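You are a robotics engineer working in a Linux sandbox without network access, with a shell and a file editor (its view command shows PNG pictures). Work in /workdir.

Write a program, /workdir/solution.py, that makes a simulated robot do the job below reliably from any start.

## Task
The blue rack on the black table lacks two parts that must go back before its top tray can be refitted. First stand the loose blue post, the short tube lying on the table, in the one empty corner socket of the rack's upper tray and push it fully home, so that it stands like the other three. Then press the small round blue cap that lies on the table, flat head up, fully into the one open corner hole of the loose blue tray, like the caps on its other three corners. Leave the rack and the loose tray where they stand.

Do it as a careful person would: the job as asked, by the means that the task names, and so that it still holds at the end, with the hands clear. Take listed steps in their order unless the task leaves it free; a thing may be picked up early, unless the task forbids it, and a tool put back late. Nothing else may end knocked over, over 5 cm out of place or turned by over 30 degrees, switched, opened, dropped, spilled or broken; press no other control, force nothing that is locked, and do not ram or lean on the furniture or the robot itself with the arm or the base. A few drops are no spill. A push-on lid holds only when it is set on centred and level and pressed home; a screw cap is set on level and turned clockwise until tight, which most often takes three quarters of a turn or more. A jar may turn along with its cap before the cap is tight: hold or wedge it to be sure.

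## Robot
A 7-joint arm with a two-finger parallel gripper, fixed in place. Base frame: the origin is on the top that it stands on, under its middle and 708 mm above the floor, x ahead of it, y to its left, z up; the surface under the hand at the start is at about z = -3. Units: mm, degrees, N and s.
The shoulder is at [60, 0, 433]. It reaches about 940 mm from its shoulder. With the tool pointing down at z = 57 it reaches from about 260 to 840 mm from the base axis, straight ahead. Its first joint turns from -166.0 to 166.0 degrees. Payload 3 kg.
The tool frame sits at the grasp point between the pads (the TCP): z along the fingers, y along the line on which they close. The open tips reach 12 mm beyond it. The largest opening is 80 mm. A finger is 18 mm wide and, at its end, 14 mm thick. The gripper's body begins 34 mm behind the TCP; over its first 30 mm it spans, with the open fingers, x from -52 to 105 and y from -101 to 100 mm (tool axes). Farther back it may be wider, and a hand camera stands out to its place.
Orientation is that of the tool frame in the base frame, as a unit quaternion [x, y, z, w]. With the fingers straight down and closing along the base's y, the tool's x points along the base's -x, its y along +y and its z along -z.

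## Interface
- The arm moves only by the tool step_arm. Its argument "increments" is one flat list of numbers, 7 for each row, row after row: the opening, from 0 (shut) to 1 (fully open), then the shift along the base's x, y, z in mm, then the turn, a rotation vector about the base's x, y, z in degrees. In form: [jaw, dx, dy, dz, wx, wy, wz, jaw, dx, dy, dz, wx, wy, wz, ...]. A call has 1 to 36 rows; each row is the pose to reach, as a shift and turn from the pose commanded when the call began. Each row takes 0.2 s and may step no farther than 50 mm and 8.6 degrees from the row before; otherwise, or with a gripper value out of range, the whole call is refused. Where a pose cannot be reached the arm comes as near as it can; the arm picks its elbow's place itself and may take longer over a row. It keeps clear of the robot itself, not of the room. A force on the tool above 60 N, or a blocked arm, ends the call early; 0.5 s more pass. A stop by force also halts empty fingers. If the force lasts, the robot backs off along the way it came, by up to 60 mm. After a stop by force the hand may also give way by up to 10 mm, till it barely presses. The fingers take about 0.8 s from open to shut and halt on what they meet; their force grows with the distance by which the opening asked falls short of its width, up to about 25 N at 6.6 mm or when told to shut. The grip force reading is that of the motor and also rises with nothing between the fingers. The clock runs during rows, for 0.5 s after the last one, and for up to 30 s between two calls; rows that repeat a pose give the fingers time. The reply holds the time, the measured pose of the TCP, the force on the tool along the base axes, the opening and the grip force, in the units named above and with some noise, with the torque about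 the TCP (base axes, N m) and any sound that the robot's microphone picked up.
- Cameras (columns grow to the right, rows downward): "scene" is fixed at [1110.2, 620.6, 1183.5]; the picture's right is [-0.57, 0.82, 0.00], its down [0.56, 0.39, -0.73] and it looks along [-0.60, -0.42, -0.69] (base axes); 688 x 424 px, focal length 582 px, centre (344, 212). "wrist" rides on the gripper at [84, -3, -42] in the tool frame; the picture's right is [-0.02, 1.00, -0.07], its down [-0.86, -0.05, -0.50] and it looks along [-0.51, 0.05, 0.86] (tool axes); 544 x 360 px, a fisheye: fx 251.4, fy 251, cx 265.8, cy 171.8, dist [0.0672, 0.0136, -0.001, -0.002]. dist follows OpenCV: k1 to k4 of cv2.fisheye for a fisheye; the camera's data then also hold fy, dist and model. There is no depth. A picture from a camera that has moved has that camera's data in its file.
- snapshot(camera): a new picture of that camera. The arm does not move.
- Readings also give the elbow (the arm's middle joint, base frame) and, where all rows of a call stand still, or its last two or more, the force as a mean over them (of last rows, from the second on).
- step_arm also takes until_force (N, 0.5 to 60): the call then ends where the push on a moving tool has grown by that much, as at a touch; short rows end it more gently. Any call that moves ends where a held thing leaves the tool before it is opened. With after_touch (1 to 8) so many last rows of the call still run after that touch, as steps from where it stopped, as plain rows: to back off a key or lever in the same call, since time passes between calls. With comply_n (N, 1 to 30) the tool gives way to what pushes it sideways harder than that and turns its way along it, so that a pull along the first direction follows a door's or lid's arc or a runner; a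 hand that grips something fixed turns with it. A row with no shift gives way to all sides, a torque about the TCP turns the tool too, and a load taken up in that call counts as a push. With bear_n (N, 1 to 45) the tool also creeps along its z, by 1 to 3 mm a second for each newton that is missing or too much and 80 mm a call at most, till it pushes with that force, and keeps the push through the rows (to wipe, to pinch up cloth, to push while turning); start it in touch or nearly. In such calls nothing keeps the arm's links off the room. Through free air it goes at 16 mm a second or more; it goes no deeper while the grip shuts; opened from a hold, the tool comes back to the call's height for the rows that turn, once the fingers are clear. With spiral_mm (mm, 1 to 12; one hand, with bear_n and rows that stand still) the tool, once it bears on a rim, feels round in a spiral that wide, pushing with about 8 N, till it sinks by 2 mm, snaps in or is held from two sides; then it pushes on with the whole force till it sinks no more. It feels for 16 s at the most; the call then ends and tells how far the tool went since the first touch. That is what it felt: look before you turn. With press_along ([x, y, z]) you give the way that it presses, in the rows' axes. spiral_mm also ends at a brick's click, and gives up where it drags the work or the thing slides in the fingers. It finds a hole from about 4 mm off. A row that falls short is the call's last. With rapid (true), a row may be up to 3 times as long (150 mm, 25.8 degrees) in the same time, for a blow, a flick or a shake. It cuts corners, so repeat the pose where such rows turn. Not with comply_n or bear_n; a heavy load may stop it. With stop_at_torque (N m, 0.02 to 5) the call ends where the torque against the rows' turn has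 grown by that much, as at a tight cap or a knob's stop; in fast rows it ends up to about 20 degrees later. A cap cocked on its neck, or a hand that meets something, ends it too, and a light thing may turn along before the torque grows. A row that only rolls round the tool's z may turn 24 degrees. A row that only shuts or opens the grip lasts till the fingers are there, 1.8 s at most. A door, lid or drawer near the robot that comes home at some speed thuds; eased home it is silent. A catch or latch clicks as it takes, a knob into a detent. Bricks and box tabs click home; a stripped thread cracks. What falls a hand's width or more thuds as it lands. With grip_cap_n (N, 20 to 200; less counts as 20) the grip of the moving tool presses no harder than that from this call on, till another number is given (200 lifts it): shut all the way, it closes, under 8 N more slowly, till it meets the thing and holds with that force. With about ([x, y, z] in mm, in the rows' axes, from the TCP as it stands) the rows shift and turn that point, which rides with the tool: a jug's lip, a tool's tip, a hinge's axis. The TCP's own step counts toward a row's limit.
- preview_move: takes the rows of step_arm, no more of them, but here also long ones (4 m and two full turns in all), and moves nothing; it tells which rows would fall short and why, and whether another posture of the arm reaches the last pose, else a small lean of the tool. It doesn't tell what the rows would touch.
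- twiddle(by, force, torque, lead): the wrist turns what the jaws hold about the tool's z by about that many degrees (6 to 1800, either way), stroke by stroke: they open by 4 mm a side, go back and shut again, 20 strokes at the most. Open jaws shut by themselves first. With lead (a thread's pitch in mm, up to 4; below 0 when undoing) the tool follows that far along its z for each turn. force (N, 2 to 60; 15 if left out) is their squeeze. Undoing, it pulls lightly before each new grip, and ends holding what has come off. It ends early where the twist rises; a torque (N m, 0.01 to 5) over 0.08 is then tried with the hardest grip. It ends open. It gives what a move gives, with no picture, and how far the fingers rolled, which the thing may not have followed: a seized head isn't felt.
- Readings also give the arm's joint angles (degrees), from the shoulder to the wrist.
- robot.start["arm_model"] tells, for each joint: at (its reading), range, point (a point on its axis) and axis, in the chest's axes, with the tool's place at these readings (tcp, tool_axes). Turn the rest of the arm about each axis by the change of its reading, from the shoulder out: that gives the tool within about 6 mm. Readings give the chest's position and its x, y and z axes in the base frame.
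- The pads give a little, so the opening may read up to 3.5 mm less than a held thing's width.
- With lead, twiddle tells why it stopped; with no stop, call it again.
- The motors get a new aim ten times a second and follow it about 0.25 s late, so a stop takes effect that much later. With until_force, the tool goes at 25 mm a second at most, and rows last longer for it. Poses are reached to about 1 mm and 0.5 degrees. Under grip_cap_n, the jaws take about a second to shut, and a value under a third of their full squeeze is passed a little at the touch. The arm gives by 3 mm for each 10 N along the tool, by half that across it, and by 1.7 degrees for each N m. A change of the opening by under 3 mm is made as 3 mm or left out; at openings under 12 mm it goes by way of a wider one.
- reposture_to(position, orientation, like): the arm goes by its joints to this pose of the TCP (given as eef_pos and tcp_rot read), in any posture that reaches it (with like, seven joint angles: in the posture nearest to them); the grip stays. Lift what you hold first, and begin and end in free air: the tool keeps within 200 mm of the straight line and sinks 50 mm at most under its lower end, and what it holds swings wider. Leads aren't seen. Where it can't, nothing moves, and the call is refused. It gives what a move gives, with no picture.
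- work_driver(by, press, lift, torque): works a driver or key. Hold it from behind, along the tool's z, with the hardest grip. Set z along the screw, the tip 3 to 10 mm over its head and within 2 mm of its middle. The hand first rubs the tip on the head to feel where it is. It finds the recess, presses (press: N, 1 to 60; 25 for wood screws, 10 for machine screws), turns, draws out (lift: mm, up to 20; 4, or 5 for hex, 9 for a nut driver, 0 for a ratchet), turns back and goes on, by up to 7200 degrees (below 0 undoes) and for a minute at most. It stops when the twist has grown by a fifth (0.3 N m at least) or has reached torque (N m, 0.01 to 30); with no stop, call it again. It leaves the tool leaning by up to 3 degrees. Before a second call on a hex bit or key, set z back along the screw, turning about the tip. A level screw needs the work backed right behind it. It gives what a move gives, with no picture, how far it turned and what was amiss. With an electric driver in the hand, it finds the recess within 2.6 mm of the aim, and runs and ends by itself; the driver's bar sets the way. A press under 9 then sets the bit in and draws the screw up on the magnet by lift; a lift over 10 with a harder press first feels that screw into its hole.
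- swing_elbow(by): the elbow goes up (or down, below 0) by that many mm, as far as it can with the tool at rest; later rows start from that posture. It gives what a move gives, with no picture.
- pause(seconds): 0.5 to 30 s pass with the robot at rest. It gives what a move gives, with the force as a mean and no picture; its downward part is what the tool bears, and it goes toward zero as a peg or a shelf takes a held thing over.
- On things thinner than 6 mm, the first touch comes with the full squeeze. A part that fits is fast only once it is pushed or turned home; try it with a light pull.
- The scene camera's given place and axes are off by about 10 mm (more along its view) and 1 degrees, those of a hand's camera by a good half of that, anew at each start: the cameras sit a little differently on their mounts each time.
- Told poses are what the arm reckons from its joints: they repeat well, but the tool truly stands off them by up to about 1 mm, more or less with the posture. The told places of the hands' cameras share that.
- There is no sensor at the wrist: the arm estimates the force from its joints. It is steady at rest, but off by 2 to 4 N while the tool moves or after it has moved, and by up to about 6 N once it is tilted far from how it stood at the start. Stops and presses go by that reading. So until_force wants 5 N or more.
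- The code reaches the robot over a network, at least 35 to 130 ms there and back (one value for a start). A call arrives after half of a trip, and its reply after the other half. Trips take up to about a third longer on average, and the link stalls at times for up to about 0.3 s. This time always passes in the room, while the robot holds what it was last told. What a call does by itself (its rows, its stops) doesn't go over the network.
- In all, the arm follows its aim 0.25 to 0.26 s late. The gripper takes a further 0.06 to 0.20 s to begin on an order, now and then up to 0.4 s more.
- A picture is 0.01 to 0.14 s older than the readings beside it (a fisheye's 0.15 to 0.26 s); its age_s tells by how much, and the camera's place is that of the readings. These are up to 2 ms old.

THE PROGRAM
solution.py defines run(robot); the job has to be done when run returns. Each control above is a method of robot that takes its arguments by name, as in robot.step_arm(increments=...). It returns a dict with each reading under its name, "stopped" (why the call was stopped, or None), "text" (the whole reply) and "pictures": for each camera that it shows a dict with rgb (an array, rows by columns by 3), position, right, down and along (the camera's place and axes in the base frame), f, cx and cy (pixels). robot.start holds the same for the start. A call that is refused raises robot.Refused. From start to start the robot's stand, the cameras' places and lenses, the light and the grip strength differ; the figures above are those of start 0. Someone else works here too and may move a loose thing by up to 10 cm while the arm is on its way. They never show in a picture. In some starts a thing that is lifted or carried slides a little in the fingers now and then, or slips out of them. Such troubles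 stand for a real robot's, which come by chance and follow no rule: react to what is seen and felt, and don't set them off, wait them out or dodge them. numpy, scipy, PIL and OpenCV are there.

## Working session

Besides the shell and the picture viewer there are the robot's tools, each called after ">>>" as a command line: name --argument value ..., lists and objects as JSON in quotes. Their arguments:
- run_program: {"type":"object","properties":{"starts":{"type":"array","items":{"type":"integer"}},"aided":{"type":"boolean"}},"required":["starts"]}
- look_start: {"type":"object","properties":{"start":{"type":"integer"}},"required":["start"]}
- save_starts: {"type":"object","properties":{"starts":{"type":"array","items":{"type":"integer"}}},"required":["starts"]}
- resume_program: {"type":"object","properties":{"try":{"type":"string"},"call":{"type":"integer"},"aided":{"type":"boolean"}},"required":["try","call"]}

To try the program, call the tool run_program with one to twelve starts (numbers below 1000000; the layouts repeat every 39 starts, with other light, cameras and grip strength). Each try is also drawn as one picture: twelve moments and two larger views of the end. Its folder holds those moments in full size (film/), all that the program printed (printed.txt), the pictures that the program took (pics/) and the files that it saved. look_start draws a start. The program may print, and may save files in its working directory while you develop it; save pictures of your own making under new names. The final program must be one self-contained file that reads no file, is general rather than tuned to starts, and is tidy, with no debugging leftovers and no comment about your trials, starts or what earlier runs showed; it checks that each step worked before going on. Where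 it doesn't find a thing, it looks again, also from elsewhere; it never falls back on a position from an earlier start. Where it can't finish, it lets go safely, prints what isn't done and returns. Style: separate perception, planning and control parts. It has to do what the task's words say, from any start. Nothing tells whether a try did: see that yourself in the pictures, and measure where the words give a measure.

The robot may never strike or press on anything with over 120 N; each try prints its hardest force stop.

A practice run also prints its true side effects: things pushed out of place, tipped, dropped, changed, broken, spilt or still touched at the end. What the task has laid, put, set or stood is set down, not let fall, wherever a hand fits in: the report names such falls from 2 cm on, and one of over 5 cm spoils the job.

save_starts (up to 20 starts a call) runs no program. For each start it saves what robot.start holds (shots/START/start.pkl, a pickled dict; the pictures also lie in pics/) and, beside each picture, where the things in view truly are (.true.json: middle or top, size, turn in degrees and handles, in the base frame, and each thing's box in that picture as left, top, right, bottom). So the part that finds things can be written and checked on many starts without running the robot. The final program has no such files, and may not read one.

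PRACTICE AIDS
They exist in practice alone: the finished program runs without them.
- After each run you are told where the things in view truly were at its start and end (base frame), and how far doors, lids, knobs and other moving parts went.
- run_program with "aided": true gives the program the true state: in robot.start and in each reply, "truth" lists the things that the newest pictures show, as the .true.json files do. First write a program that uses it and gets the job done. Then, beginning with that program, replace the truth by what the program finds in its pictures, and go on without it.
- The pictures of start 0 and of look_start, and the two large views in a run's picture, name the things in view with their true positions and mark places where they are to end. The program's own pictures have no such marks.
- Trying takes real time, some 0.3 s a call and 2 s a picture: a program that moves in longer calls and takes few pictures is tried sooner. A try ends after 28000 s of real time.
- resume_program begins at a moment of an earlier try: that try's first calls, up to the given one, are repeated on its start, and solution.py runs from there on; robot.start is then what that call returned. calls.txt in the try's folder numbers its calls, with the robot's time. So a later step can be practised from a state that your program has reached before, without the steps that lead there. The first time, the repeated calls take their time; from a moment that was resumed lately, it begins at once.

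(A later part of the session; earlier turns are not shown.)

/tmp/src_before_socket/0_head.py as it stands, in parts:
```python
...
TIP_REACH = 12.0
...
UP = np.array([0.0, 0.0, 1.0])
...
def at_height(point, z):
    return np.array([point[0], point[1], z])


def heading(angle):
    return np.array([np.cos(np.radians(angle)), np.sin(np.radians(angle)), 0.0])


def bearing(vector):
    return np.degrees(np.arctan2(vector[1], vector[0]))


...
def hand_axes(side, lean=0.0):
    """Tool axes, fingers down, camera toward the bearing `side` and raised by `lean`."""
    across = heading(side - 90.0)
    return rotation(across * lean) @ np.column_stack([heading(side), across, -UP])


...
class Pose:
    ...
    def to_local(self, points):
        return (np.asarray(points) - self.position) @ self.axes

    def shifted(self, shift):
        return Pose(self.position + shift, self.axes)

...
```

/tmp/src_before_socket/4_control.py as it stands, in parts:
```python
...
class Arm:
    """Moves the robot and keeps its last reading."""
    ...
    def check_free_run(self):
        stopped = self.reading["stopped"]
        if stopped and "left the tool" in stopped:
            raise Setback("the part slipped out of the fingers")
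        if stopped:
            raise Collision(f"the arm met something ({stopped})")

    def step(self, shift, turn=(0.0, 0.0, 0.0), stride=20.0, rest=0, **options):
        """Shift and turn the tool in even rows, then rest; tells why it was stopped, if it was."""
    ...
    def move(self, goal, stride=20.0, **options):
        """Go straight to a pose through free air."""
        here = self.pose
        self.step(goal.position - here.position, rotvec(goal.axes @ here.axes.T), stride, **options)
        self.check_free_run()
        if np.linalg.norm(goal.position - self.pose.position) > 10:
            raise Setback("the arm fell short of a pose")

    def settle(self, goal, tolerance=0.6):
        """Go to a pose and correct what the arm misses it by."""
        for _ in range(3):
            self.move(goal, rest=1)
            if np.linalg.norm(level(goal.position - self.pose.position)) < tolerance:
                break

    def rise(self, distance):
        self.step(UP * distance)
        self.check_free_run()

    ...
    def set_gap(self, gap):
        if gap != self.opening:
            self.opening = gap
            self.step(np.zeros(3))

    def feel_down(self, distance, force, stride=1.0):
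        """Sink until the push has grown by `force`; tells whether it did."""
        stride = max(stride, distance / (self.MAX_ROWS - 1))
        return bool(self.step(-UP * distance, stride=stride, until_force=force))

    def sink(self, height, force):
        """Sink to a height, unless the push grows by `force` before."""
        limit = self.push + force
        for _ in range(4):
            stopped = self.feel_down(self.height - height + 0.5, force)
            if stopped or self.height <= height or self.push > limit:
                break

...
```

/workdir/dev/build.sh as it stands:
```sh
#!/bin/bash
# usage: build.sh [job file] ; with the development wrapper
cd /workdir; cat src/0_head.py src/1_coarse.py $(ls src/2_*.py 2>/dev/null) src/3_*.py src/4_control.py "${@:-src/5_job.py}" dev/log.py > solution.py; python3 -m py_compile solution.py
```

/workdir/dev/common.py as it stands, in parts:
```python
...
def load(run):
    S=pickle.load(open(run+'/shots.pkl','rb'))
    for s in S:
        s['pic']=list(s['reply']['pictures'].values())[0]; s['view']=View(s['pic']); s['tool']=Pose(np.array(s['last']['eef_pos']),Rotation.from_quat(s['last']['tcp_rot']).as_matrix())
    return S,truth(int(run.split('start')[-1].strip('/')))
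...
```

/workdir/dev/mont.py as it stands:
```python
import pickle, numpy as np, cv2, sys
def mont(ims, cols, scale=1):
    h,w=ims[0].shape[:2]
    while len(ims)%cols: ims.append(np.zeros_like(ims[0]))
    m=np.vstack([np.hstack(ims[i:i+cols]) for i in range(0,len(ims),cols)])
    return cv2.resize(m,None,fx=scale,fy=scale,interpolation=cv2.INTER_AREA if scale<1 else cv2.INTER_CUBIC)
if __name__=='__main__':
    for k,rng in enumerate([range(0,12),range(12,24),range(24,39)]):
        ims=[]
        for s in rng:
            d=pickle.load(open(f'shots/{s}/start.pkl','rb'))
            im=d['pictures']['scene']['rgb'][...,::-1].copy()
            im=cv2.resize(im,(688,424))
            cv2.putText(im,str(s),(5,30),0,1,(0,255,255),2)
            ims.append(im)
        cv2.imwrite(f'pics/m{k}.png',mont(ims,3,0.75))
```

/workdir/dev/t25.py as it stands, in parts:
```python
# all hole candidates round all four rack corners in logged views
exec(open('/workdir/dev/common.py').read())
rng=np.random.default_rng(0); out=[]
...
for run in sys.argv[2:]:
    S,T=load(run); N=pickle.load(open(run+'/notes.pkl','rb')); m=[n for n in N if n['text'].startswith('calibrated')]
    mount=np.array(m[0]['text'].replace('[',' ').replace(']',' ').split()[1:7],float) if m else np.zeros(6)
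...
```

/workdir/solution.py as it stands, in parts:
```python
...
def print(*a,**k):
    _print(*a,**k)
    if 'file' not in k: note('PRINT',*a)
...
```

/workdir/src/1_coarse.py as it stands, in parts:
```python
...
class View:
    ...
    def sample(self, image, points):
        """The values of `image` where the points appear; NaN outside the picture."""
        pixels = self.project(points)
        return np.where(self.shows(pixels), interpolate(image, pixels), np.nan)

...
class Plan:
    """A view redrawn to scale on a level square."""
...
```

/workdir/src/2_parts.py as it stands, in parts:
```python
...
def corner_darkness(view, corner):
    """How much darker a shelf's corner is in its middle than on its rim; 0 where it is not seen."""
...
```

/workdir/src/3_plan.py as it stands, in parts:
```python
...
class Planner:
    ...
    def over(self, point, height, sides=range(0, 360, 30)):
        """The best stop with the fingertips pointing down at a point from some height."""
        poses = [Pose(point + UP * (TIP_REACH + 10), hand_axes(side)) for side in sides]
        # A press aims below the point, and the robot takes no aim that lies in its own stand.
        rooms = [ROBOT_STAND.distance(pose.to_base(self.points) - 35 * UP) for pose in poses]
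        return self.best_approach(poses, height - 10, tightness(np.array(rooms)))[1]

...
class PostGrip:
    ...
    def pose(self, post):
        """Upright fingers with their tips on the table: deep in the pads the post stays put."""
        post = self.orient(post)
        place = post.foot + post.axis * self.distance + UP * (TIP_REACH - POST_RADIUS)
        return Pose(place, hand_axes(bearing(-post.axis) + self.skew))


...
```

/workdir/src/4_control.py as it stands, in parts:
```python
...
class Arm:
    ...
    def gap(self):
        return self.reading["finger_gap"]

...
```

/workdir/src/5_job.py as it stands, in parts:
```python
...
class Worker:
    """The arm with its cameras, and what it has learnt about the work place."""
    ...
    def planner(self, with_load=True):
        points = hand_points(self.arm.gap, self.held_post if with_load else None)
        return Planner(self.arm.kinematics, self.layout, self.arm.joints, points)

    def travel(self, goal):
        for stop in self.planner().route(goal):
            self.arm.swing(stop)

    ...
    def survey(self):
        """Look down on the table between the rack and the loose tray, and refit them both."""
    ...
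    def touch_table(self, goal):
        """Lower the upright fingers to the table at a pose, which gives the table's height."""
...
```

View /workdir/pics/v.png

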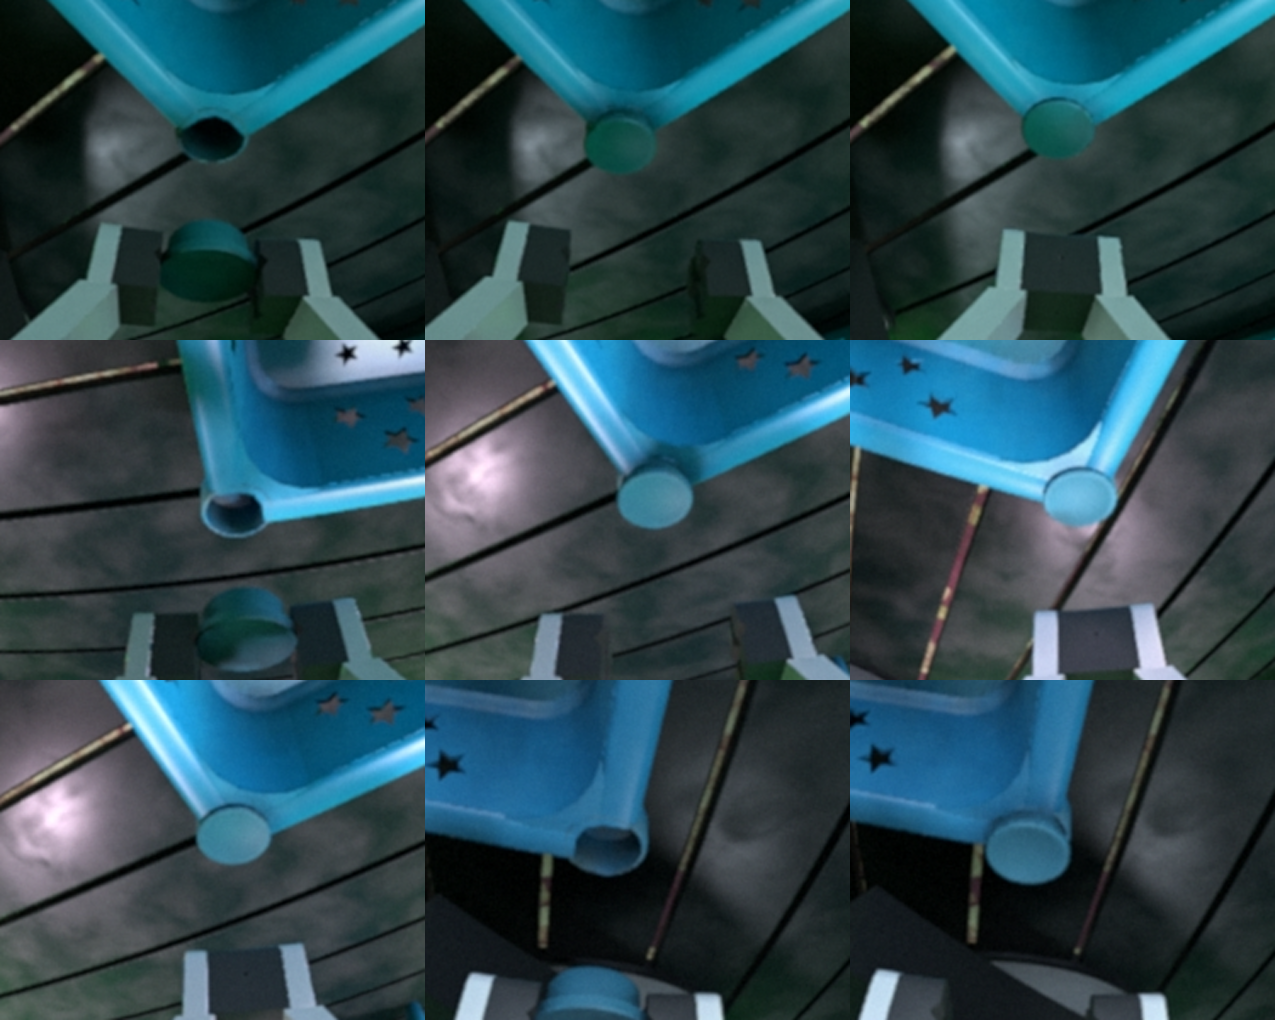

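```bash
cd /workdir && ls dev; ls runs/018_start13; head -c 1500 runs/018_start13/printed.txt; grep "#" runs/018_start13/log.txt | cut -c1-150 | head -30; ls -t dev/j*.py 2>/dev/null | head -2 | xargs tail -n 45
```

```text
build.sh
common.py
e1.py
e2.py
e3.py
e4.py
e5.py
e6.py
e7.py
e8.py
e9.py
ed.py
fits.py
kin.py
lib0.py
log.py
mont.py
nom.pkl
rep.py
sm.py
src_old
stats.py
t1.py
t10.py
t11.py
t12.py
t13.py
t14.py
t15.py
t16.py
t17.py
t18.py
t19.py
t2.py
t20.py
t21.py
t22.py
t23.py
t24.py
t25.py
t26.py
t3.py
t4.py
t5.py
t6.py
t7.py
t8.py
t9.py
tr.py
v2.py
view.py
calls.txt
film
film.png
log.txt
notes.pkl
pics
printed.txt
shots.pkl
solution.py
start.pkl
40.2 29.5:[0,0,8] 30.7:[1,0,7] 31.9:[1,0,8] 32.9:[0,0,7] 33.9:[1,1,7] 34.9:[1,1,8] 35.8:[0,0,7] 36.8:[1,0,9] 37.8:[0,1,9] 38.8:[1,0,10] 39.8:[1,0,9] 40.8:[0,0,9] 41.8:[0,0,10] 42.8:[0,1,10] 43.8:[0,0,9] 44.8:[0,0,9] 45.8:[0,0,9]
   # REFUSED reposture_to it found no way there; nothing moved {'position': [247.0, 75.0, 403.0], 'like': [-5.0, -51.0, 26.0, 160.0, 11.0, 93.0, -23.0
   # REFUSED reposture_to it found no way there; nothing moved {'position': [247.0, 75.0, 403.0], 'like': [-5.0, -51.0, 26.0, 160.0, 11.0, 93.0, -23.0
   # REFUSED reposture_to it found no way there; nothing moved {'position': [247.0, 75.0, 403.0], 'like': [-5.0, -51.0, 26.0, 160.0, 11.0, 93.0, -23.0
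   # shelves [0.67 0.79] 
   # PRINT 40.20 29.5:[0,0,8] 30.7:[1,0,7] 31.9:[1,0,8] 32.9:[0,0,7] 33.9:[1,1,7] 34.9:[1,1,8] 35.8:[0,0,7] 36.8:[1,0,9] 37.8:[0,1,9] 38.8:[1,0,10] 39
```

```bash
cd /workdir && cat dev/e9.py; for r in runs/018*; do echo $r; cat $r/printed.txt | cut -c1-420; done
```

```text
def run(robot):
    arm=Arm(robot); arm.opening=0
    rows=[[0,0,0,-2*k,0,0,0] for k in range(1,26)]
    print(robot._r.preview_move(increments=np.ravel(rows).tolist())['text'])
    arm.feel_down(40.7,44); print(arm.reading['text'])
    arm.rise(10)
    for f in (20,45):
        r=robot.step_arm(increments=[0,0,0,0,0,0,0]*8,bear_n=f); print(r['text'])
runs/018_start10
51.1 25.6:[0,1,8] 26.8:[0,0,8] 28.1:[0,0,8] 29.1:[0,1,8] 30.1:[-1,0,8] 31.1:[0,1,8] 32.2:[-1,0,8] 33.2:[0,1,7] 34.2:[-1,1,8] 35.3:[0,0,8] 36.3:[0,1,8] 37.3:[-1,1,8] 38.3:[0,0,8] 39.4:[0,0,8] 40.4:[0,1,8] 41.4:[0,1,8] 42.4:[0,1,8]
runs/018_start13
40.2 29.5:[0,0,8] 30.7:[1,0,7] 31.9:[1,0,8] 32.9:[0,0,7] 33.9:[1,1,7] 34.9:[1,1,8] 35.8:[0,0,7] 36.8:[1,0,9] 37.8:[0,1,9] 38.8:[1,0,10] 39.8:[1,0,9] 40.8:[0,0,9] 41.8:[0,0,10] 42.8:[0,1,10] 43.8:[0,0,9] 44.8:[0,0,9] 45.8:[0,0,9]
runs/018_start14
42.9 27.6:[1,-1,7] 28.8:[1,0,7] 30.1:[1,-1,7] 31.1:[1,0,6] 32.1:[1,-1,7] 33.1:[1,0,7] 34.1:[1,0,7] 35.1:[0,-1,7] 36.2:[1,-1,7] 37.2:[1,-1,7] 38.2:[1,-1,7] 39.2:[1,-1,6] 40.2:[1,-1,7] 41.2:[1,-1,9] 42.2:[1,-1,9] 43.2:[1,0,8] 44.2:[1,0,8]
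runs/018_start17
62.1 26.3:[0,0,7] 27.5:[0,1,7] 28.6:[1,1,6] 29.6:[0,0,6] 30.6:[0,-1,7] 31.5:[1,-1,7] 32.5:[0,-1,7] 33.4:[0,0,6] 34.4:[0,0,6] 35.3:[0,0,6] 36.3:[0,0,7] 37.2:[1,0,7] 38.2:[0,0,6] 39.2:[0,0,6] 40.1:[0,0,7] 41.1:[0,0,7] 42.0:[1,0,6]
runs/018_start3
22.1 28.2:[0,0,7] 29.3:[-1,0,7] 30.5:[0,0,7] 31.4:[0,0,7] 32.4:[-1,-1,7] 33.4:[-1,0,7] 34.3:[0,0,7] 35.3:[-1,0,7] 36.2:[-1,0,7] 37.2:[-1,-1,7] 38.2:[0,0,8] 39.1:[0,0,9] 40.1:[0,0,9] 41.1:[0,0,9] 42.0:[0,0,9] 43.0:[0,0,9] 44.0:[0,0,9]
```

```bash
cd /workdir && awk '/^def run/{c++} c>=2' runs/018_start13/solution.py | sed '/development wrapper/,$d' | head -40; cat dev/e8.py | head -30; python3 -c "
import json;print([t for t in json.load(open('shots/0/pics/000_scene.true.json'))['things'] if 'cap' in t['name']][1])"
```

```text
def run(robot):
    w=Worker(robot); w.survey(); arm=w.arm
    def tru(name):
        return min([t for t in arm.reading['truth'] if t['name']==name],key=lambda t:np.linalg.norm(arm.pose.position-t['centre']))
    arm.step(np.zeros(3))
    c=min([t for t in arm.reading['truth'] if t['name']=='blue corner cap'],key=lambda t:t['centre'][2])
    c=np.array(c['centre']); arm.set_gap(44); stop=w.planner().over(c,50); w.travel(stop)
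    w.touch_table(Pose(c,stop.pose.axes)); arm.rise(0.5); arm.set_gap(0); o=[]
    try:
        for d in [(0,0,0),(0,0,60),(0,0,50)]+[(40,0,0),(-40,0,0)]*7:
            arm.step(np.array(d,float)); t=tru('blue corner cap'); o.append(f"{arm.reading['time']}:{arm.pose.to_local(t['centre']).round(0).astype(int).tolist()}".replace(' ','')); arm.check_free_run()
    except Setback as e: o.append(str(e))
    print(arm.reading['finger_force'],*o)


def run(robot):
    w=Worker(robot); w.survey(); arm=w.arm
    def tru(name):
        return min([t for t in arm.reading['truth'] if t['name']==name],key=lambda t:np.linalg.norm(arm.pose.position-t['centre']))
    arm.step(np.zeros(3))
    c=min([t for t in arm.reading['truth'] if t['name']=='blue corner cap'],key=lambda t:t['centre'][2])
    c=np.array(c['centre']); arm.set_gap(44); stop=w.planner().over(c,50); w.travel(stop)
    w.touch_table(Pose(c,stop.pose.axes)); arm.rise(0.5); arm.set_gap(0); o=[]
    try:
        for d in [(0,0,0),(0,0,60),(0,0,50)]+[(40,0,0),(-40,0,0)]*7:
            arm.step(np.array(d,float)); t=tru('blue corner cap'); o.append(f"{arm.reading['time']}:{arm.pose.to_local(t['centre']).round(0).astype(int).tolist()}".replace(' ','')); arm.check_free_run()
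    except Setback as e: o.append(str(e))
    print(arm.reading['finger_force'],*o)
{'name': 'blue corner cap', 'centre': [427.0, 139.0, 2.0], 'size': [24.0, 24.0, 10.0], 'yaw': -141.0, 'tilt': 0, 'foot_top_z': [-3.0, 7.0], 'box': [332, 325, 342, 334]}
```

```bash
cd /workdir && cat > dev/e10.py <<'E'

def run(robot):
    w=Worker(robot); w.survey(); arm=w.arm
    def tru():
        return min([t for t in arm.reading['truth'] if t['name']=='blue corner cap'],key=lambda t:np.linalg.norm(arm.pose.position-t['centre']))
    arm.step(np.zeros(3))
    c=min([t for t in arm.reading['truth'] if t['name']=='blue corner cap'],key=lambda t:t['centre'][2])
    for out,n in ((0,25),(0,8),(0,8),(1,8),(1,8),(2,8),(2,8),(3,8),(3,8),(4,8)):
        c=np.array(c['centre']); arm.set_gap(44); stop=w.planner().over(c,50); w.travel(stop)
        w.touch_table(Pose(c,stop.pose.axes)); arm.settle(Pose(at_height(c,arm.height+out),stop.pose.axes)); arm.set_gap(0); o=[]; t0=arm.reading['time']; g=arm.gap
        try:
            for d in [(0,0,0),(0,0,60)]+[(40,0,20),(-40,0,-20)]*n:
                arm.step(np.array(d,float)); t=tru(); o.append('%.0f'%arm.pose.to_local(t['centre'])[2]); arm.check_free_run()
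            o.append(f"| tilt {t['tilt']} {arm.pose.to_local(t['centre']).round(0)} gap {arm.gap}")
            arm.step(-45*UP); arm.feel_down(20,6); arm.set_gap(44); arm.rise(50)
        except Setback as e: o.append(str(e)); arm.set_gap(44); arm.rise(100); o.append(tru())
        print(out,t0,g,*o); c=tru()
        if c['tilt']>20: break
E
bash dev/build.sh src/5_job.py dev/e10.py
```

```text
(no output)
```

>>> run_program --starts '[13,14,3]' --aided true

```text
start 13: the program ran to its end; ended at 432 s after 314 calls; force stops 0; side effects: none; picture: runs/024_start13/film.png
truly, at the start (base frame, mm): blue middle tray middle [453.0, -185.0, 196.0], turned -142.0 degrees; blue top tray middle [158.0, 368.0, 28.0], turned -133.0 degrees; blue post middle [284.0, -126.0, 280.0], turned -142.0 degrees; long black post middle [228.0, -220.0, 482.0], turned -130.0 degrees; blue post middle [622.0, -244.0, 280.0], turned -142.0 degrees; blue post middle [439.0, -6.0, 112.0], turned -142.0 degrees; blue post middle [466.0, -363.0, 280.0], turned -142.0 degrees; blue post middle [284.0, -126.0, 112.0], turned -142.0 degrees; long black post middle [456.0, -409.0, 482.0], turned -130.0 degrees; black middle tray middle [293.0, -373.0, 306.0], turned -130.0 degrees; short black post middle [228.0, -220.0, 165.0], turned -130.0 degrees; black top tray middle [293.0, -373.0, 658.0], turned -130.0 degrees; long black post middle [130.0, -338.0, 482.0], turned -130.0 degrees; blue bottom tray middle [453.0, -185.0, 28.0], turned -142.0 degrees; blue post middle [622.0, -244.0, 112.0], turned -142.0 degrees; short black post middle [456.0, -409.0, 165.0], turned -130.0 degrees
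truly, at the end (base frame, mm): blue middle tray middle [453.0, -185.0, 196.0], turned -142.0 degrees; blue top tray middle [158.0, 368.0, 28.0], turned -133.0 degrees; blue corner cap middle [407.0, 153.0, -2.0], turned -134.0 degrees; blue post middle [439.0, -6.0, 112.0], turned -142.0 degrees; blue post middle [262.0, 105.0, 3.0], turned -133.0 degrees; blue corner cap middle [334.0, 337.0, 60.0], turned -133.0 degrees; blue post middle [284.0, -126.0, 112.0], turned -142.0 degrees; blue bottom tray middle [453.0, -185.0, 28.0], turned -142.0 degrees; blue post middle [284.0, -126.0, 280.0], turned -142.0 degrees; short black post middle [228.0, -220.0, 165.0], turned -130.0 degrees
0 29.6 21.6 8 8 8 8 8 8 8 8 8 7 7 7 8 8 7 7 7 7 10 10 9 9 10 9 10 10 9 10 9 9 9 10 9 9 10 9 10 10 10 9 9 10 10 9 9 10 9 9 9 9 10 10 | tilt 0 [-0.  1. 10.] gap 21.6
0 112.1 21.6 8 8 8 8 8 8 8 8 7 8 8 8 8 8 8 8 8 8 | tilt 0 [ 0. -1.  8.] gap 21.6
0 152.0 21.6 8 8 8 8 8 7 8 7 7 9 10 9 10 10 9 9 9 9 | tilt 0 [ 0. -0.  9.] gap 21.6
1 192.9 21.6 9 8 9 8 9 8 8 8 9 8 9 8 9 8 8 8 8 9 | tilt 1 [-0. -0.  9.] gap 21.6
1 233.9 21.6 8 8 9 8 8 8 8 9 9 8 8 9 8 9 8 8 8 9 | tilt 0 [ 1. -1.  9.] gap 21.6
2 274.6 21.6 10 10 9 10 9 10 10 10 9 9 10 9 9 10 9 10 9 9 | tilt 0 [-0. -0.  9.] gap 21.6
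2 313.8 21.6 9 9 10 9 10 9 10 10 9 9 9 10 10 10 9 9 10 9 | tilt 0 [ 1. -0.  9.] gap 21.6
3 352.8 21.9 11 10 11 10 11 11 10 10 88 the part slipped out of the fingers {'name': 'blue corner cap', 'centre': [396.0, 158.0, -2.0], 'size': [24.0, 24.0, 10.0], 'yaw': -135.0, 'tilt': 0, 'foot_top_z': [-7.0, 4.0]}
3 380.8 21.9 11 11 10 10 10 11 11 10 90 the part slipped out of the fingers {'name': 'blue corner cap', 'centre': [408.0, 154.0, -2.0], 'size': [24.0, 24.0, 10.0], 'yaw': -132.0, 'tilt': 0, 'foot_top_z': [-7.0, 4.0]}
4 406.8 21.6 12 12 12 12 11 11 12 12 11 12 13 14 13 13 13 13 13 13 | tilt 0 [-1. -0. 13.] gap 21.6

start 14: the program ran to its end; ended at 443 s after 313 calls; force stops 0; side effects: none; picture: runs/024_start14/film.png
truly, at the start (base frame, mm): blue middle tray middle [560.0, -132.0, 200.0], turned -142.0 degrees; blue top tray middle [264.0, 421.0, 32.0], turned -133.0 degrees; long black post middle [336.0, -167.0, 486.0], turned -130.0 degrees; blue post middle [391.0, -73.0, 284.0], turned -142.0 degrees; black middle tray middle [401.0, -321.0, 310.0], turned -130.0 degrees; short black post middle [336.0, -167.0, 169.0], turned -130.0 degrees; long black post middle [238.0, -286.0, 486.0], turned -130.0 degrees; blue post middle [391.0, -73.0, 116.0], turned -142.0 degrees; blue post middle [574.0, -310.0, 284.0], turned -142.0 degrees; long black post middle [564.0, -356.0, 486.0], turned -130.0 degrees; blue post middle [546.0, 47.0, 116.0], turned -142.0 degrees; blue post middle [730.0, -191.0, 284.0], turned -142.0 degrees; short black post middle [238.0, -286.0, 169.0], turned -130.0 degrees; short black post middle [564.0, -356.0, 169.0], turned -130.0 degrees; blue bottom tray middle [560.0, -132.0, 32.0], turned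 -142.0 degrees; blue post middle [574.0, -310.0, 116.0], turned -142.0 degrees
truly, at the end (base frame, mm): blue middle tray middle [560.0, -132.0, 200.0], turned -142.0 degrees; blue top tray middle [264.0, 421.0, 32.0], turned -133.0 degrees; blue corner cap middle [506.0, 205.0, 2.0], turned -135.0 degrees; blue post middle [369.0, 157.0, 7.0], turned -133.0 degrees; blue corner cap middle [441.0, 389.0, 64.0], turned -133.0 degrees; blue bottom tray middle [560.0, -132.0, 32.0], turned -142.0 degrees; short black post middle [336.0, -167.0, 169.0], turned -130.0 degrees
0 29.0 21.4 7 7 8 7 7 7 7 7 7 7 7 7 7 7 7 7 7 7 7 7 7 10 9 9 9 9 9 10 9 9 9 9 9 9 9 9 9 9 9 9 9 9 9 9 9 9 9 9 9 9 9 10 | tilt 0 [ 1. -1. 10.] gap 21.4
0 111.0 21.4 7 7 7 8 7 7 7 7 7 7 7 7 7 7 7 8 7 9 | tilt 0 [-0. -0.  9.] gap 21.4
0 151.4 21.4 7 7 7 7 7 9 9 9 9 9 9 9 9 9 9 9 9 9 | tilt 0 [ 1. -1.  9.] gap 21.4
1 190.9 21.4 8 8 9 9 9 9 9 9 9 9 9 9 9 9 9 9 9 9 | tilt 0 [ 0. -1.  9.] gap 21.4
1 231.4 21.4 8 8 7 8 7 8 8 7 8 9 9 9 9 9 9 9 10 9 | tilt 0 [ 1. -0.  9.] gap 21.4
2 272.6 21.4 9 9 9 9 9 9 9 9 9 9 9 9 9 9 9 9 9 9 | tilt 0 [-0. -0.  9.] gap 21.4
2 313.8 21.4 9 9 9 9 9 9 9 9 9 9 9 9 9 8 9 9 9 9 | tilt 0 [ 0. -1.  9.] gap 21.4
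3 353.5 21.8 10 10 10 10 10 10 10 10 10 10 10 10 10 10 10 10 10 10 | tilt 0 [-1. -0. 10.] gap 21.8
3 393.7 21.8 10 10 90 the part slipped out of the fingers {'name': 'blue corner cap', 'centre': [506.0, 206.0, 2.0], 'size': [24.0, 24.0, 10.0], 'yaw': -135.0, 'tilt': 0, 'foot_top_z': [-3.0, 7.0]}
4 413.6 21.8 11 11 11 11 11 11 11 11 10 11 11 10 11 11 11 14 13 14 | tilt 0 [ 0. -0. 14.] gap 21.4

start 3: the program ran to its end; ended at 431 s after 319 calls; force stops 0; side effects: none; picture: runs/024_start3/film.png
truly, at the start (base frame, mm): blue middle tray middle [475.0, -91.0, 197.0], turned -143.0 degrees; blue top tray middle [186.0, 466.0, 29.0], turned -134.0 degrees; blue corner cap middle [362.0, 432.0, 61.0], turned -134.0 degrees; blue corner cap middle [147.0, 640.0, 61.0], turned -134.0 degrees; blue corner cap middle [10.0, 499.0, 61.0], turned -134.0 degrees
truly, at the end (base frame, mm): blue middle tray middle [475.0, -91.0, 197.0], turned -143.0 degrees; blue top tray middle [186.0, 466.0, 29.0], turned -134.0 degrees; blue corner cap middle [373.0, 285.0, -1.0], turned -135.0 degrees; blue corner cap middle [362.0, 432.0, 61.0], turned -134.0 degrees; blue post middle [463.0, 88.0, 113.0], turned -143.0 degrees; blue post middle [288.0, 201.0, 4.0], turned -134.0 degrees; blue post middle [307.0, -30.0, 281.0], turned -143.0 degrees; blue bottom tray middle [475.0, -91.0, 29.0], turned -143.0 degrees; short black post middle [250.0, -123.0, 166.0], turned -130.0 degrees
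0 27.6 21.8 7 7 8 8 7 7 7 7 7 8 7 7 7 7 7 9 9 9 9 8 10 9 9 9 9 9 9 9 9 9 9 9 9 9 9 9 9 9 9 9 9 9 9 9 9 9 9 9 9 10 9 9 | tilt 0 [-1. -0.  9.] gap 21.8
0 107.4 21.8 7 7 7 7 7 7 7 7 9 9 9 9 9 10 9 9 9 9 | tilt 0 [-1.  0.  9.] gap 21.8
0 148.6 21.8 7 7 7 7 7 7 7 7 7 7 7 7 7 7 7 7 7 7 | tilt 0 [-0. -1.  7.] gap 21.8
1 187.8 21.8 8 8 8 8 8 7 8 8 8 8 8 8 8 8 8 8 7 7 | tilt 0 [1. 0. 7.] gap 21.8
1 226.1 21.8 8 8 8 8 8 8 8 9 9 9 9 9 9 9 9 9 9 9 | tilt 0 [-1.  0.  9.] gap 21.8
2 265.8 21.8 9 9 9 9 9 9 9 9 8 9 9 9 9 9 10 9 9 8 | tilt 0 [-0. -1.  8.] gap 21.8
2 305.1 21.8 9 9 9 9 9 9 9 9 9 9 9 9 9 9 9 9 9 9 | tilt 0 [ 0. -0.  9.] gap 21.8
3 343.3 22.1 10 10 9 10 9 10 10 10 10 10 9 10 9 10 10 10 9 9 | tilt 0 [0. 0. 9.] gap 22.1
3 382.5 22.1 9 10 10 10 9 9 10 10 10 9 9 10 9 10 9 9 10 9 | tilt 0 [ 0. -1.  9.] gap 22.1
4 420.2 22.1 11 11 11 11 11 10 86 the part slipped out of the fingers {'name': 'blue corner cap', 'centre': [373.0, 285.0, -1.0], 'size': [24.0, 24.0, 10.0], 'yaw': -135.0, 'tilt': 0, 'foot_top_z': [-6.0, 4.0]}
```

```bash
cd /workdir && grep -n -A22 "# cap" runs/023_start18/log.txt | cut -c1-200; grep snapshot runs/023_start18/calls.txt | tail -4; cat > dev/e11.py <<'E'

def run(robot):
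    import os
    rng=np.random.default_rng(int.from_bytes(os.urandom(4),'little'))
    arm=Arm.__new__(Arm); arm.robot=robot; arm.opening=0; arm.step(np.zeros(3))
    def tru(name='blue corner cap'):
        t=min([t for t in arm.reading['truth'] if t['name']==name],key=lambda t:np.linalg.norm(arm.pose.position-t['centre'])); return t['centre'],t['tilt']
    hole=np.array(HOLE); r=rng.uniform(1.5,3.5); a=rng.uniform(0,360); off=r*heading(a)
    mouth=Pose(hole+off+UP*(TIP_REACH+2.7),hand_axes(bearing(arm.pose.axes[:,0])))
    arm.settle(mouth.shifted(UP*5),.3); arm.sink(mouth.position[2]-1.0,9)
    o=['off',(arm.pose.position-mouth.position+off).round(1),'outward',OUT]
    arm.set_gap(30); arm.rise(30); o+=[tru()]; arm.set_gap(0)
    arm.move(Pose(hole+off*.5+UP*(TIP_REACH+16+2.4),arm.pose.axes)); arm.feel_down(48,44); o+=['excess',round(arm.height-12-2.4-hole[2],1)]; arm.rise(40); o+=[tru(),tru('blue top tray')]
    print(*o)
E
```

```text
98:   # cap 0.98 1.00 [372.31 155.99 7.5 ] r11.96
99-70 step_ 117.5 [372.2, 156.4, 41.5] F [-0.8, -0.6, 1.9] g 43.9 q [24, 37, 9, 153, 35, -10, -3] {'d': [-1.0, 1.7, -28.3]} 
100-71 step_ 119.3 [372.0, 156.0, 19.5] F [0.7, 1.6, -0.3] g 43.9 q [22, 42, 11, 150, 34, -13, -3] {'until_force': 10, 'd': [-0.0, -0.0, -22.0]} 
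101-72 step_ 122.3 [372.3, 156.0, 9.2] F [-0.8, -0.2, 0.8] g 43.9 q [22, 44, 11, 149, 33, -14, -3] {'until_force': 6.0, 'd': [-0.0, -0.0, -22.0]} stopped in row 12: the force on the tool changed by as
102-73 step_ 123.3 [372.2, 156.0, 11.8] F [-1.2, 0.0, -0.2] g 43.9 q [21, 43, 12, 150, 33, -15, -3] {'d': [-0.1, -0.0, 2.5]} 
103-74 step_ 124.6 [372.2, 156.1, 11.8] F [-1.3, 0.3, -0.6] g 21.4 q [21, 43, 12, 150, 33, -15, -2] {'d': [0.0, 0.0, 0.0]} 
104-75 step_ 125.8 [372.1, 155.8, 72.0] F [-1.3, -0.2, -1.5] g 21.4 q [27, 29, 8, 156, 36, -6, -2] {'d': [0.0, 0.0, 60.0]} 
105-   # darkness [0.05 0.08 0.65 0.04] 
106-   # REFUSED reposture_to it found no way there; nothing moved {'position': [205.0, 197.0, 124.0], 'like': [50.0, 20.0, 15.0, 154.0, 141.0, -8.0, 58.0]} 
107-77 repos 128.1 [321.7, 168.8, 101.1] F [0.8, 0.0, 1.1] g 21.4 q [38, 25, 12, 155, 89, -7, 28] {'like': [38, 25, 11, 155, 88, -7, 28]} 
108-78 repos 130.1 [205.3, 196.6, 124.5] F [0.3, -1.3, -0.2] g 21.4 q [48, 20, 18, 155, 134, -8, 66] {'like': [50, 20, 15, 154, 141, -8, 58]} 
109-79 pause 131.2 [205.5, 196.5, 124.3] F [0.5, -1.7, -0.2] g 21.4 q [49, 20, 18, 155, 134, -8, 66] {} 
110-80 snap inspect
111-   # hole 0.87 0.97 0.77 [205.38 198.97 67.2 ] r12.21
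112-81 step_ 132.6 [204.8, 199.1, 86.5] F [1.0, -0.1, 0.5] g 21.4 q [65, 27, 1, 151, 142, -1, 59] {'d': [-0.1, 2.5, -37.6]} 
113-82 step_ 134.9 [204.7, 199.2, 79.7] F [-1.3, 0.1, -0.6] g 21.4 q [67, 29, 0, 151, 142, 0, 59] {'until_force': 9, 'd': [-0.0, -0.0, -7.3]} 
114-83 step_ 135.7 [204.9, 199.5, 78.9] F [-0.9, -0.4, 0.3] g 21.4 q [67, 29, 0, 151, 142, 0, 59] {'until_force': 9, 'd': [-0.0, -0.0, -0.5]} 
115-   # peck [0. 0. 0.] 2.80 [-0.90 -0.40 0.30] False 
116-84 step_ 136.5 [204.8, 199.4, 79.8] F [-0.9, 0.4, -2.3] g 21.4 q [67, 29, 0, 151, 142, 0, 59] {'d': [0.0, 0.0, 0.8]} 
117-85 step_ 138.0 [204.9, 199.4, 79.8] F [-0.9, 0.3, -1.8] g 29.4 q [67, 29, 0, 151, 142, 0, 59] {'d': [0.0, 0.0, 0.0]} 
118-86 step_ 139.2 [204.8, 198.2, 125.0] F [-1.5, -0.5, -1.5] g 29.4 q [51, 20, 15, 154, 139, -8, 60] {'d': [0.0, 0.0, 45.0]} 
119-87 repos 140.4 [204.8, 199.6, 131.2] F [-0.6, 0.2, -1.4] g 29.4 q [48, 19, 18, 154, 140, -10, 60] {'like': [47, 19, 19, 154, 141, -10, 57]} 
120-88 pause 141.5 [204.6, 199.5, 130.9] F [-0.5, 0.1, -1.4] g 29.4 q [48, 19, 19, 154, 140, -10, 60] {} 
69 116.1 s snapshot
79 131.3 s snapshot
88 141.7 s snapshot
96 155.7 s snapshot
```

```bash
cd /workdir && sed -i '1a HOLE=[205.38,198.97,67.2]; OUT=-94' dev/e11.py && bash dev/build.sh src/5_job.py dev/e11.py
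```

```text
(no output)
```

>>> resume_program --try "runs/023_start18" --call 79 --aided true

```text
start 18: the program ran to its end; ended at 149 s after 12 calls; force stops 0; side effects: none; picture: runs/025_start18/film.png
truly, at the start (base frame, mm): blue middle tray middle [419.0, -204.0, 199.0], turned -148.0 degrees; blue top tray middle [182.0, 376.0, 31.0], turned -139.0 degrees; blue post middle [581.0, -280.0, 283.0], turned -148.0 degrees; blue post middle [257.0, -128.0, 283.0], turned -148.0 degrees; blue post middle [423.0, -25.0, 115.0], turned -148.0 degrees; long black post middle [192.0, -216.0, 485.0], turned -136.0 degrees; blue post middle [414.0, -383.0, 283.0], turned -148.0 degrees; long black post middle [399.0, -427.0, 485.0], turned -136.0 degrees; blue post middle [581.0, -280.0, 115.0], turned -148.0 degrees; blue post middle [257.0, -128.0, 115.0], turned -148.0 degrees; black middle tray middle [240.0, -375.0, 309.0], turned -136.0 degrees; blue bottom tray middle [419.0, -204.0, 31.0], turned -148.0 degrees; short black post middle [192.0, -216.0, 168.0], turned -136.0 degrees; blue post middle [414.0, -383.0, 115.0], turned -148.0 degrees; short black post middle [399.0, -427.0, 168.0], turned -136.0 degrees
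truly, at the end (base frame, mm): blue middle tray middle [419.0, -204.0, 199.0], turned -148.0 degrees; blue top tray middle [182.0, 375.0, 31.0], turned -139.0 degrees; blue corner cap middle [206.0, 198.0, 64.0], turned 97.0 degrees; blue corner cap middle [354.0, 326.0, 64.0], turned -139.0 degrees; blue corner cap middle [10.0, 425.0, 64.0], turned -139.0 degrees; blue post middle [424.0, -25.0, 115.0], turned -148.0 degrees; blue post middle [257.0, -128.0, 115.0], turned -148.0 degrees; blue post middle [424.0, -25.0, 283.0], turned 3.0 degrees; blue corner cap middle [158.0, 553.0, 64.0], turned -139.0 degrees; short black post middle [192.0, -216.0, 168.0], turned -136.0 degrees; lid middle [-190.0, 342.0, 57.0], turned -160.0 degrees; rubber mallet middle [-112.0, 580.0, 25.0], turned -69.0 degrees; parts box middle [-190.0, 342.0, 27.0], turned -160.0 degrees
off [-1.8  2.  -0.6] outward -94 ([205.0, 199.0, 68.0], 25) excess -0.4 ([206.0, 198.0, 64.0], 0) ([182.0, 375.0, 31.0], 0)
```

>>> resume_program --try "runs/023_start18" --call 79 --aided true

```text
start 18: the program ran to its end; ended at 149 s after 12 calls; force stops 0; side effects: none; picture: runs/026_start18/film.png
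truly, at the start (base frame, mm): blue middle tray middle [419.0, -204.0, 199.0], turned -148.0 degrees; blue top tray middle [182.0, 376.0, 31.0], turned -139.0 degrees; blue post middle [581.0, -280.0, 283.0], turned -148.0 degrees; blue post middle [257.0, -128.0, 283.0], turned -148.0 degrees; blue post middle [423.0, -25.0, 115.0], turned -148.0 degrees; long black post middle [192.0, -216.0, 485.0], turned -136.0 degrees; blue post middle [414.0, -383.0, 283.0], turned -148.0 degrees; long black post middle [399.0, -427.0, 485.0], turned -136.0 degrees; blue post middle [581.0, -280.0, 115.0], turned -148.0 degrees; blue post middle [257.0, -128.0, 115.0], turned -148.0 degrees; black middle tray middle [240.0, -375.0, 309.0], turned -136.0 degrees; blue bottom tray middle [419.0, -204.0, 31.0], turned -148.0 degrees; short black post middle [192.0, -216.0, 168.0], turned -136.0 degrees; blue post middle [414.0, -383.0, 115.0], turned -148.0 degrees; short black post middle [399.0, -427.0, 168.0], turned -136.0 degrees
truly, at the end (base frame, mm): blue middle tray middle [419.0, -204.0, 199.0], turned -148.0 degrees; blue top tray middle [182.0, 375.0, 31.0], turned -139.0 degrees; blue corner cap middle [206.0, 198.0, 64.0], turned 75.0 degrees; blue corner cap middle [354.0, 326.0, 64.0], turned -139.0 degrees; blue corner cap middle [9.0, 424.0, 64.0], turned -139.0 degrees; blue post middle [424.0, -25.0, 115.0], turned -148.0 degrees; blue post middle [257.0, -128.0, 115.0], turned -148.0 degrees; blue post middle [424.0, -25.0, 283.0], turned 3.0 degrees; blue corner cap middle [158.0, 553.0, 64.0], turned -139.0 degrees; short black post middle [192.0, -216.0, 168.0], turned -136.0 degrees; lid middle [-190.0, 342.0, 57.0], turned -160.0 degrees;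 rubber mallet middle [-112.0, 580.0, 25.0], turned -69.0 degrees; parts box middle [-190.0, 342.0, 27.0], turned -160.0 degrees
off [ 1.8  1.8 -0.6] outward -94 ([206.0, 198.0, 66.0], 0) excess -0.5 ([206.0, 198.0, 64.0], 0) ([182.0, 375.0, 31.0], 0)
```

>>> resume_program --try "runs/023_start18" --call 79 --aided true

```text
start 18: the program ran to its end; ended at 150 s after 13 calls; force stops 0; side effects: none; picture: runs/027_start18/film.png
truly, at the start (base frame, mm): blue middle tray middle [419.0, -204.0, 199.0], turned -148.0 degrees; blue top tray middle [182.0, 376.0, 31.0], turned -139.0 degrees; blue post middle [581.0, -280.0, 283.0], turned -148.0 degrees; blue post middle [257.0, -128.0, 283.0], turned -148.0 degrees; blue post middle [423.0, -25.0, 115.0], turned -148.0 degrees; long black post middle [192.0, -216.0, 485.0], turned -136.0 degrees; blue post middle [414.0, -383.0, 283.0], turned -148.0 degrees; long black post middle [399.0, -427.0, 485.0], turned -136.0 degrees; blue post middle [581.0, -280.0, 115.0], turned -148.0 degrees; blue post middle [257.0, -128.0, 115.0], turned -148.0 degrees; black middle tray middle [240.0, -375.0, 309.0], turned -136.0 degrees; blue bottom tray middle [419.0, -204.0, 31.0], turned -148.0 degrees; short black post middle [192.0, -216.0, 168.0], turned -136.0 degrees; blue post middle [414.0, -383.0, 115.0], turned -148.0 degrees; short black post middle [399.0, -427.0, 168.0], turned -136.0 degrees
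truly, at the end (base frame, mm): blue middle tray middle [419.0, -204.0, 199.0], turned -148.0 degrees; blue top tray middle [182.0, 375.0, 31.0], turned -139.0 degrees; blue corner cap middle [205.0, 197.0, 64.0], turned 71.0 degrees; blue corner cap middle [354.0, 325.0, 64.0], turned -139.0 degrees; blue corner cap middle [9.0, 424.0, 64.0], turned -139.0 degrees; blue post middle [424.0, -25.0, 115.0], turned -148.0 degrees; blue post middle [257.0, -128.0, 115.0], turned -148.0 degrees; blue post middle [424.0, -25.0, 283.0], turned 3.0 degrees; blue corner cap middle [158.0, 552.0, 64.0], turned -139.0 degrees; short black post middle [192.0, -216.0, 168.0], turned -136.0 degrees; lid middle [-190.0, 342.0, 57.0], turned -160.0 degrees; rubber mallet middle [-112.0, 580.0, 25.0], turned -69.0 degrees; parts box middle [-190.0, 342.0, 27.0], turned -160.0 degrees
off [-2.6  1.8 -0.5] outward -94 ([205.0, 199.0, 68.0], 24) excess -0.4 ([205.0, 197.0, 64.0], 0) ([182.0, 375.0, 31.0], 0)
```

```bash
cd /workdir && sed -i 's/r=rng.uniform(1.5,3.5); a=rng.uniform(0,360)/r=rng.uniform(2.5,4.2); a=rng.uniform(190,350)/' dev/e11.py && bash dev/build.sh src/5_job.py dev/e11.py
```

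```text
(no output)
```

>>> resume_program --try "runs/023_start18" --call 79 --aided true

```text
start 18: the program ran to its end; ended at 150 s after 13 calls; force stops 0; side effects: none; picture: runs/028_start18/film.png
truly, at the start (base frame, mm): blue middle tray middle [419.0, -204.0, 199.0], turned -148.0 degrees; blue top tray middle [182.0, 376.0, 31.0], turned -139.0 degrees; blue post middle [581.0, -280.0, 283.0], turned -148.0 degrees; blue post middle [257.0, -128.0, 283.0], turned -148.0 degrees; blue post middle [423.0, -25.0, 115.0], turned -148.0 degrees; long black post middle [192.0, -216.0, 485.0], turned -136.0 degrees; blue post middle [414.0, -383.0, 283.0], turned -148.0 degrees; long black post middle [399.0, -427.0, 485.0], turned -136.0 degrees; blue post middle [581.0, -280.0, 115.0], turned -148.0 degrees; blue post middle [257.0, -128.0, 115.0], turned -148.0 degrees; black middle tray middle [240.0, -375.0, 309.0], turned -136.0 degrees; blue bottom tray middle [419.0, -204.0, 31.0], turned -148.0 degrees; short black post middle [192.0, -216.0, 168.0], turned -136.0 degrees; blue post middle [414.0, -383.0, 115.0], turned -148.0 degrees; short black post middle [399.0, -427.0, 168.0], turned -136.0 degrees
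truly, at the end (base frame, mm): blue middle tray middle [419.0, -204.0, 199.0], turned -148.0 degrees; blue top tray middle [182.0, 375.0, 31.0], turned -139.0 degrees; blue corner cap middle [206.0, 198.0, 64.0], turned 87.0 degrees; blue corner cap middle [354.0, 326.0, 64.0], turned -139.0 degrees; blue corner cap middle [9.0, 425.0, 64.0], turned -139.0 degrees; blue post middle [424.0, -25.0, 115.0], turned -148.0 degrees; blue post middle [257.0, -128.0, 115.0], turned -148.0 degrees; blue post middle [424.0, -25.0, 283.0], turned 3.0 degrees; blue corner cap middle [158.0, 553.0, 64.0], turned -139.0 degrees; short black post middle [192.0, -216.0, 168.0], turned -136.0 degrees; lid middle [-190.0, 342.0, 57.0], turned -160.0 degrees; rubber mallet middle [-112.0, 580.0, 25.0], turned -69.0 degrees; parts box middle [-190.0, 342.0, 27.0], turned -160.0 degrees
off [-3.3 -0.9 -0.5] outward -94 ([205.0, 199.0, 68.0], 24) excess -0.2 ([206.0, 198.0, 64.0], 0) ([182.0, 375.0, 31.0], 0)
```

>>> resume_program --try "runs/023_start18" --call 79 --aided true

```text
start 18: the program ran to its end; ended at 149 s after 12 calls; force stops 0; side effects: none; picture: runs/029_start18/film.png
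truly, at the start (base frame, mm): blue middle tray middle [419.0, -204.0, 199.0], turned -148.0 degrees; blue top tray middle [182.0, 376.0, 31.0], turned -139.0 degrees; blue post middle [581.0, -280.0, 283.0], turned -148.0 degrees; blue post middle [257.0, -128.0, 283.0], turned -148.0 degrees; blue post middle [423.0, -25.0, 115.0], turned -148.0 degrees; long black post middle [192.0, -216.0, 485.0], turned -136.0 degrees; blue post middle [414.0, -383.0, 283.0], turned -148.0 degrees; long black post middle [399.0, -427.0, 485.0], turned -136.0 degrees; blue post middle [581.0, -280.0, 115.0], turned -148.0 degrees; blue post middle [257.0, -128.0, 115.0], turned -148.0 degrees; black middle tray middle [240.0, -375.0, 309.0], turned -136.0 degrees; blue bottom tray middle [419.0, -204.0, 31.0], turned -148.0 degrees; short black post middle [192.0, -216.0, 168.0], turned -136.0 degrees; blue post middle [414.0, -383.0, 115.0], turned -148.0 degrees; short black post middle [399.0, -427.0, 168.0], turned -136.0 degrees
truly, at the end (base frame, mm): blue middle tray middle [419.0, -204.0, 199.0], turned -148.0 degrees; blue top tray middle [182.0, 375.0, 31.0], turned -139.0 degrees; blue corner cap middle [206.0, 198.0, 64.0], turned 113.0 degrees; blue corner cap middle [354.0, 326.0, 64.0], turned -139.0 degrees; blue corner cap middle [9.0, 425.0, 64.0], turned -139.0 degrees; blue post middle [424.0, -25.0, 115.0], turned -148.0 degrees; blue post middle [257.0, -128.0, 115.0], turned -148.0 degrees; blue post middle [424.0, -25.0, 283.0], turned 3.0 degrees; blue corner cap middle [158.0, 553.0, 64.0], turned -139.0 degrees; short black post middle [192.0, -216.0, 168.0], turned -136.0 degrees; lid middle [-190.0, 342.0, 57.0], turned -160.0 degrees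; rubber mallet middle [-112.0, 580.0, 25.0], turned -69.0 degrees; parts box middle [-190.0, 342.0, 27.0], turned -160.0 degrees
off [ 3.1 -0.3 -0.6] outward -94 ([206.0, 198.0, 67.0], 0) excess -0.6 ([206.0, 198.0, 64.0], 0) ([182.0, 375.0, 31.0], 0)
```

>>> resume_program --try "runs/023_start18" --call 79 --aided true

```text
start 18: the program ran to its end; ended at 149 s after 11 calls; force stops 0; side effects: none; picture: runs/030_start18/film.png
truly, at the start (base frame, mm): blue middle tray middle [419.0, -204.0, 199.0], turned -148.0 degrees; blue top tray middle [182.0, 376.0, 31.0], turned -139.0 degrees; blue post middle [581.0, -280.0, 283.0], turned -148.0 degrees; blue post middle [257.0, -128.0, 283.0], turned -148.0 degrees; blue post middle [423.0, -25.0, 115.0], turned -148.0 degrees; long black post middle [192.0, -216.0, 485.0], turned -136.0 degrees; blue post middle [414.0, -383.0, 283.0], turned -148.0 degrees; long black post middle [399.0, -427.0, 485.0], turned -136.0 degrees; blue post middle [581.0, -280.0, 115.0], turned -148.0 degrees; blue post middle [257.0, -128.0, 115.0], turned -148.0 degrees; black middle tray middle [240.0, -375.0, 309.0], turned -136.0 degrees; blue bottom tray middle [419.0, -204.0, 31.0], turned -148.0 degrees; short black post middle [192.0, -216.0, 168.0], turned -136.0 degrees; blue post middle [414.0, -383.0, 115.0], turned -148.0 degrees; short black post middle [399.0, -427.0, 168.0], turned -136.0 degrees
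truly, at the end (base frame, mm): blue middle tray middle [419.0, -204.0, 199.0], turned -148.0 degrees; blue top tray middle [181.0, 375.0, 31.0], turned -139.0 degrees; blue corner cap middle [205.0, 197.0, 64.0], turned 71.0 degrees; blue corner cap middle [353.0, 325.0, 64.0], turned -139.0 degrees; blue corner cap middle [9.0, 425.0, 64.0], turned -139.0 degrees; blue post middle [424.0, -25.0, 115.0], turned -148.0 degrees; blue post middle [257.0, -128.0, 115.0], turned -148.0 degrees; blue post middle [424.0, -25.0, 283.0], turned 3.0 degrees; blue corner cap middle [158.0, 553.0, 64.0], turned -139.0 degrees; short black post middle [192.0, -216.0, 168.0], turned -136.0 degrees; lid middle [-190.0, 342.0, 57.0], turned -160.0 degrees; rubber mallet middle [-112.0, 580.0, 25.0], turned -69.0 degrees; parts box middle [-190.0, 342.0, 27.0], turned -160.0 degrees
off [ 0.1 -2.5 -0.5] outward -94 ([206.0, 199.0, 67.0], 0) excess -0.5 ([205.0, 197.0, 64.0], 0) ([181.0, 375.0, 31.0], 0)
```

```bash
cd /workdir && cat > dev/t27.py <<'E'
# open / capped features in the close-ups of the tray's corner
exec(open('/workdir/dev/common.py').read())
D=[]
for run in sys.argv[1:]:
    S,T=load(run)
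    for n in pickle.load(open(run+'/notes.pkl','rb')):
        w=n['text'].split()
        if w[0]=='hole' and n['shape'] and n['pose'] is not None:
            s=S[n['shot']]; v=copy.copy(s['view']); v.pose=Pose(*n['pose']); c=n['shape'][1]['centre']
            is_open=15<s['last']['finger_gap']<24 and np.linalg.norm(c-T['hole'])<30
            p=Plan(v,c,24.,.5); rgb=np.nan_to_num(np.dstack([v.sample(v.rgb[...,k],p.points) for k in range(3)]))
            D.append(dict(name=run.split('/')[1][1:3]+'_'+run.split('start')[-1],open=is_open,rgb=rgb,dark=corner_darkness(v,c),out=n['shape'][1]['outward'],eye=bearing(v.eye-c),ag=float(w[2])))
pickle.dump(D,open('/tmp/corner.pkl','wb'))
ims=[]
for grp in (sorted([d for d in D if d['open']],key=lambda d:d['dark'])[:20],sorted([d for d in D if not d['open']],key=lambda d:-d['dark'])[:20]):
    for d in grp:
        im=cv2.resize(d['rgb'][...,::-1].astype(np.uint8),(125,125)); cv2.putText(im,'%s %.2f'%(d['name'],d['dark']),(2,10),0,.38,(0,255,255),1); ims.append(im)
cv2.imwrite('pics/v.png',mont(ims,10)); print(len(D),sum(d['open'] for d in D))
E
OMP_NUM_THREADS=1 python3 dev/t27.py runs/016* runs/017* runs/019* runs/022* runs/023*
```

```text
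134 45
```

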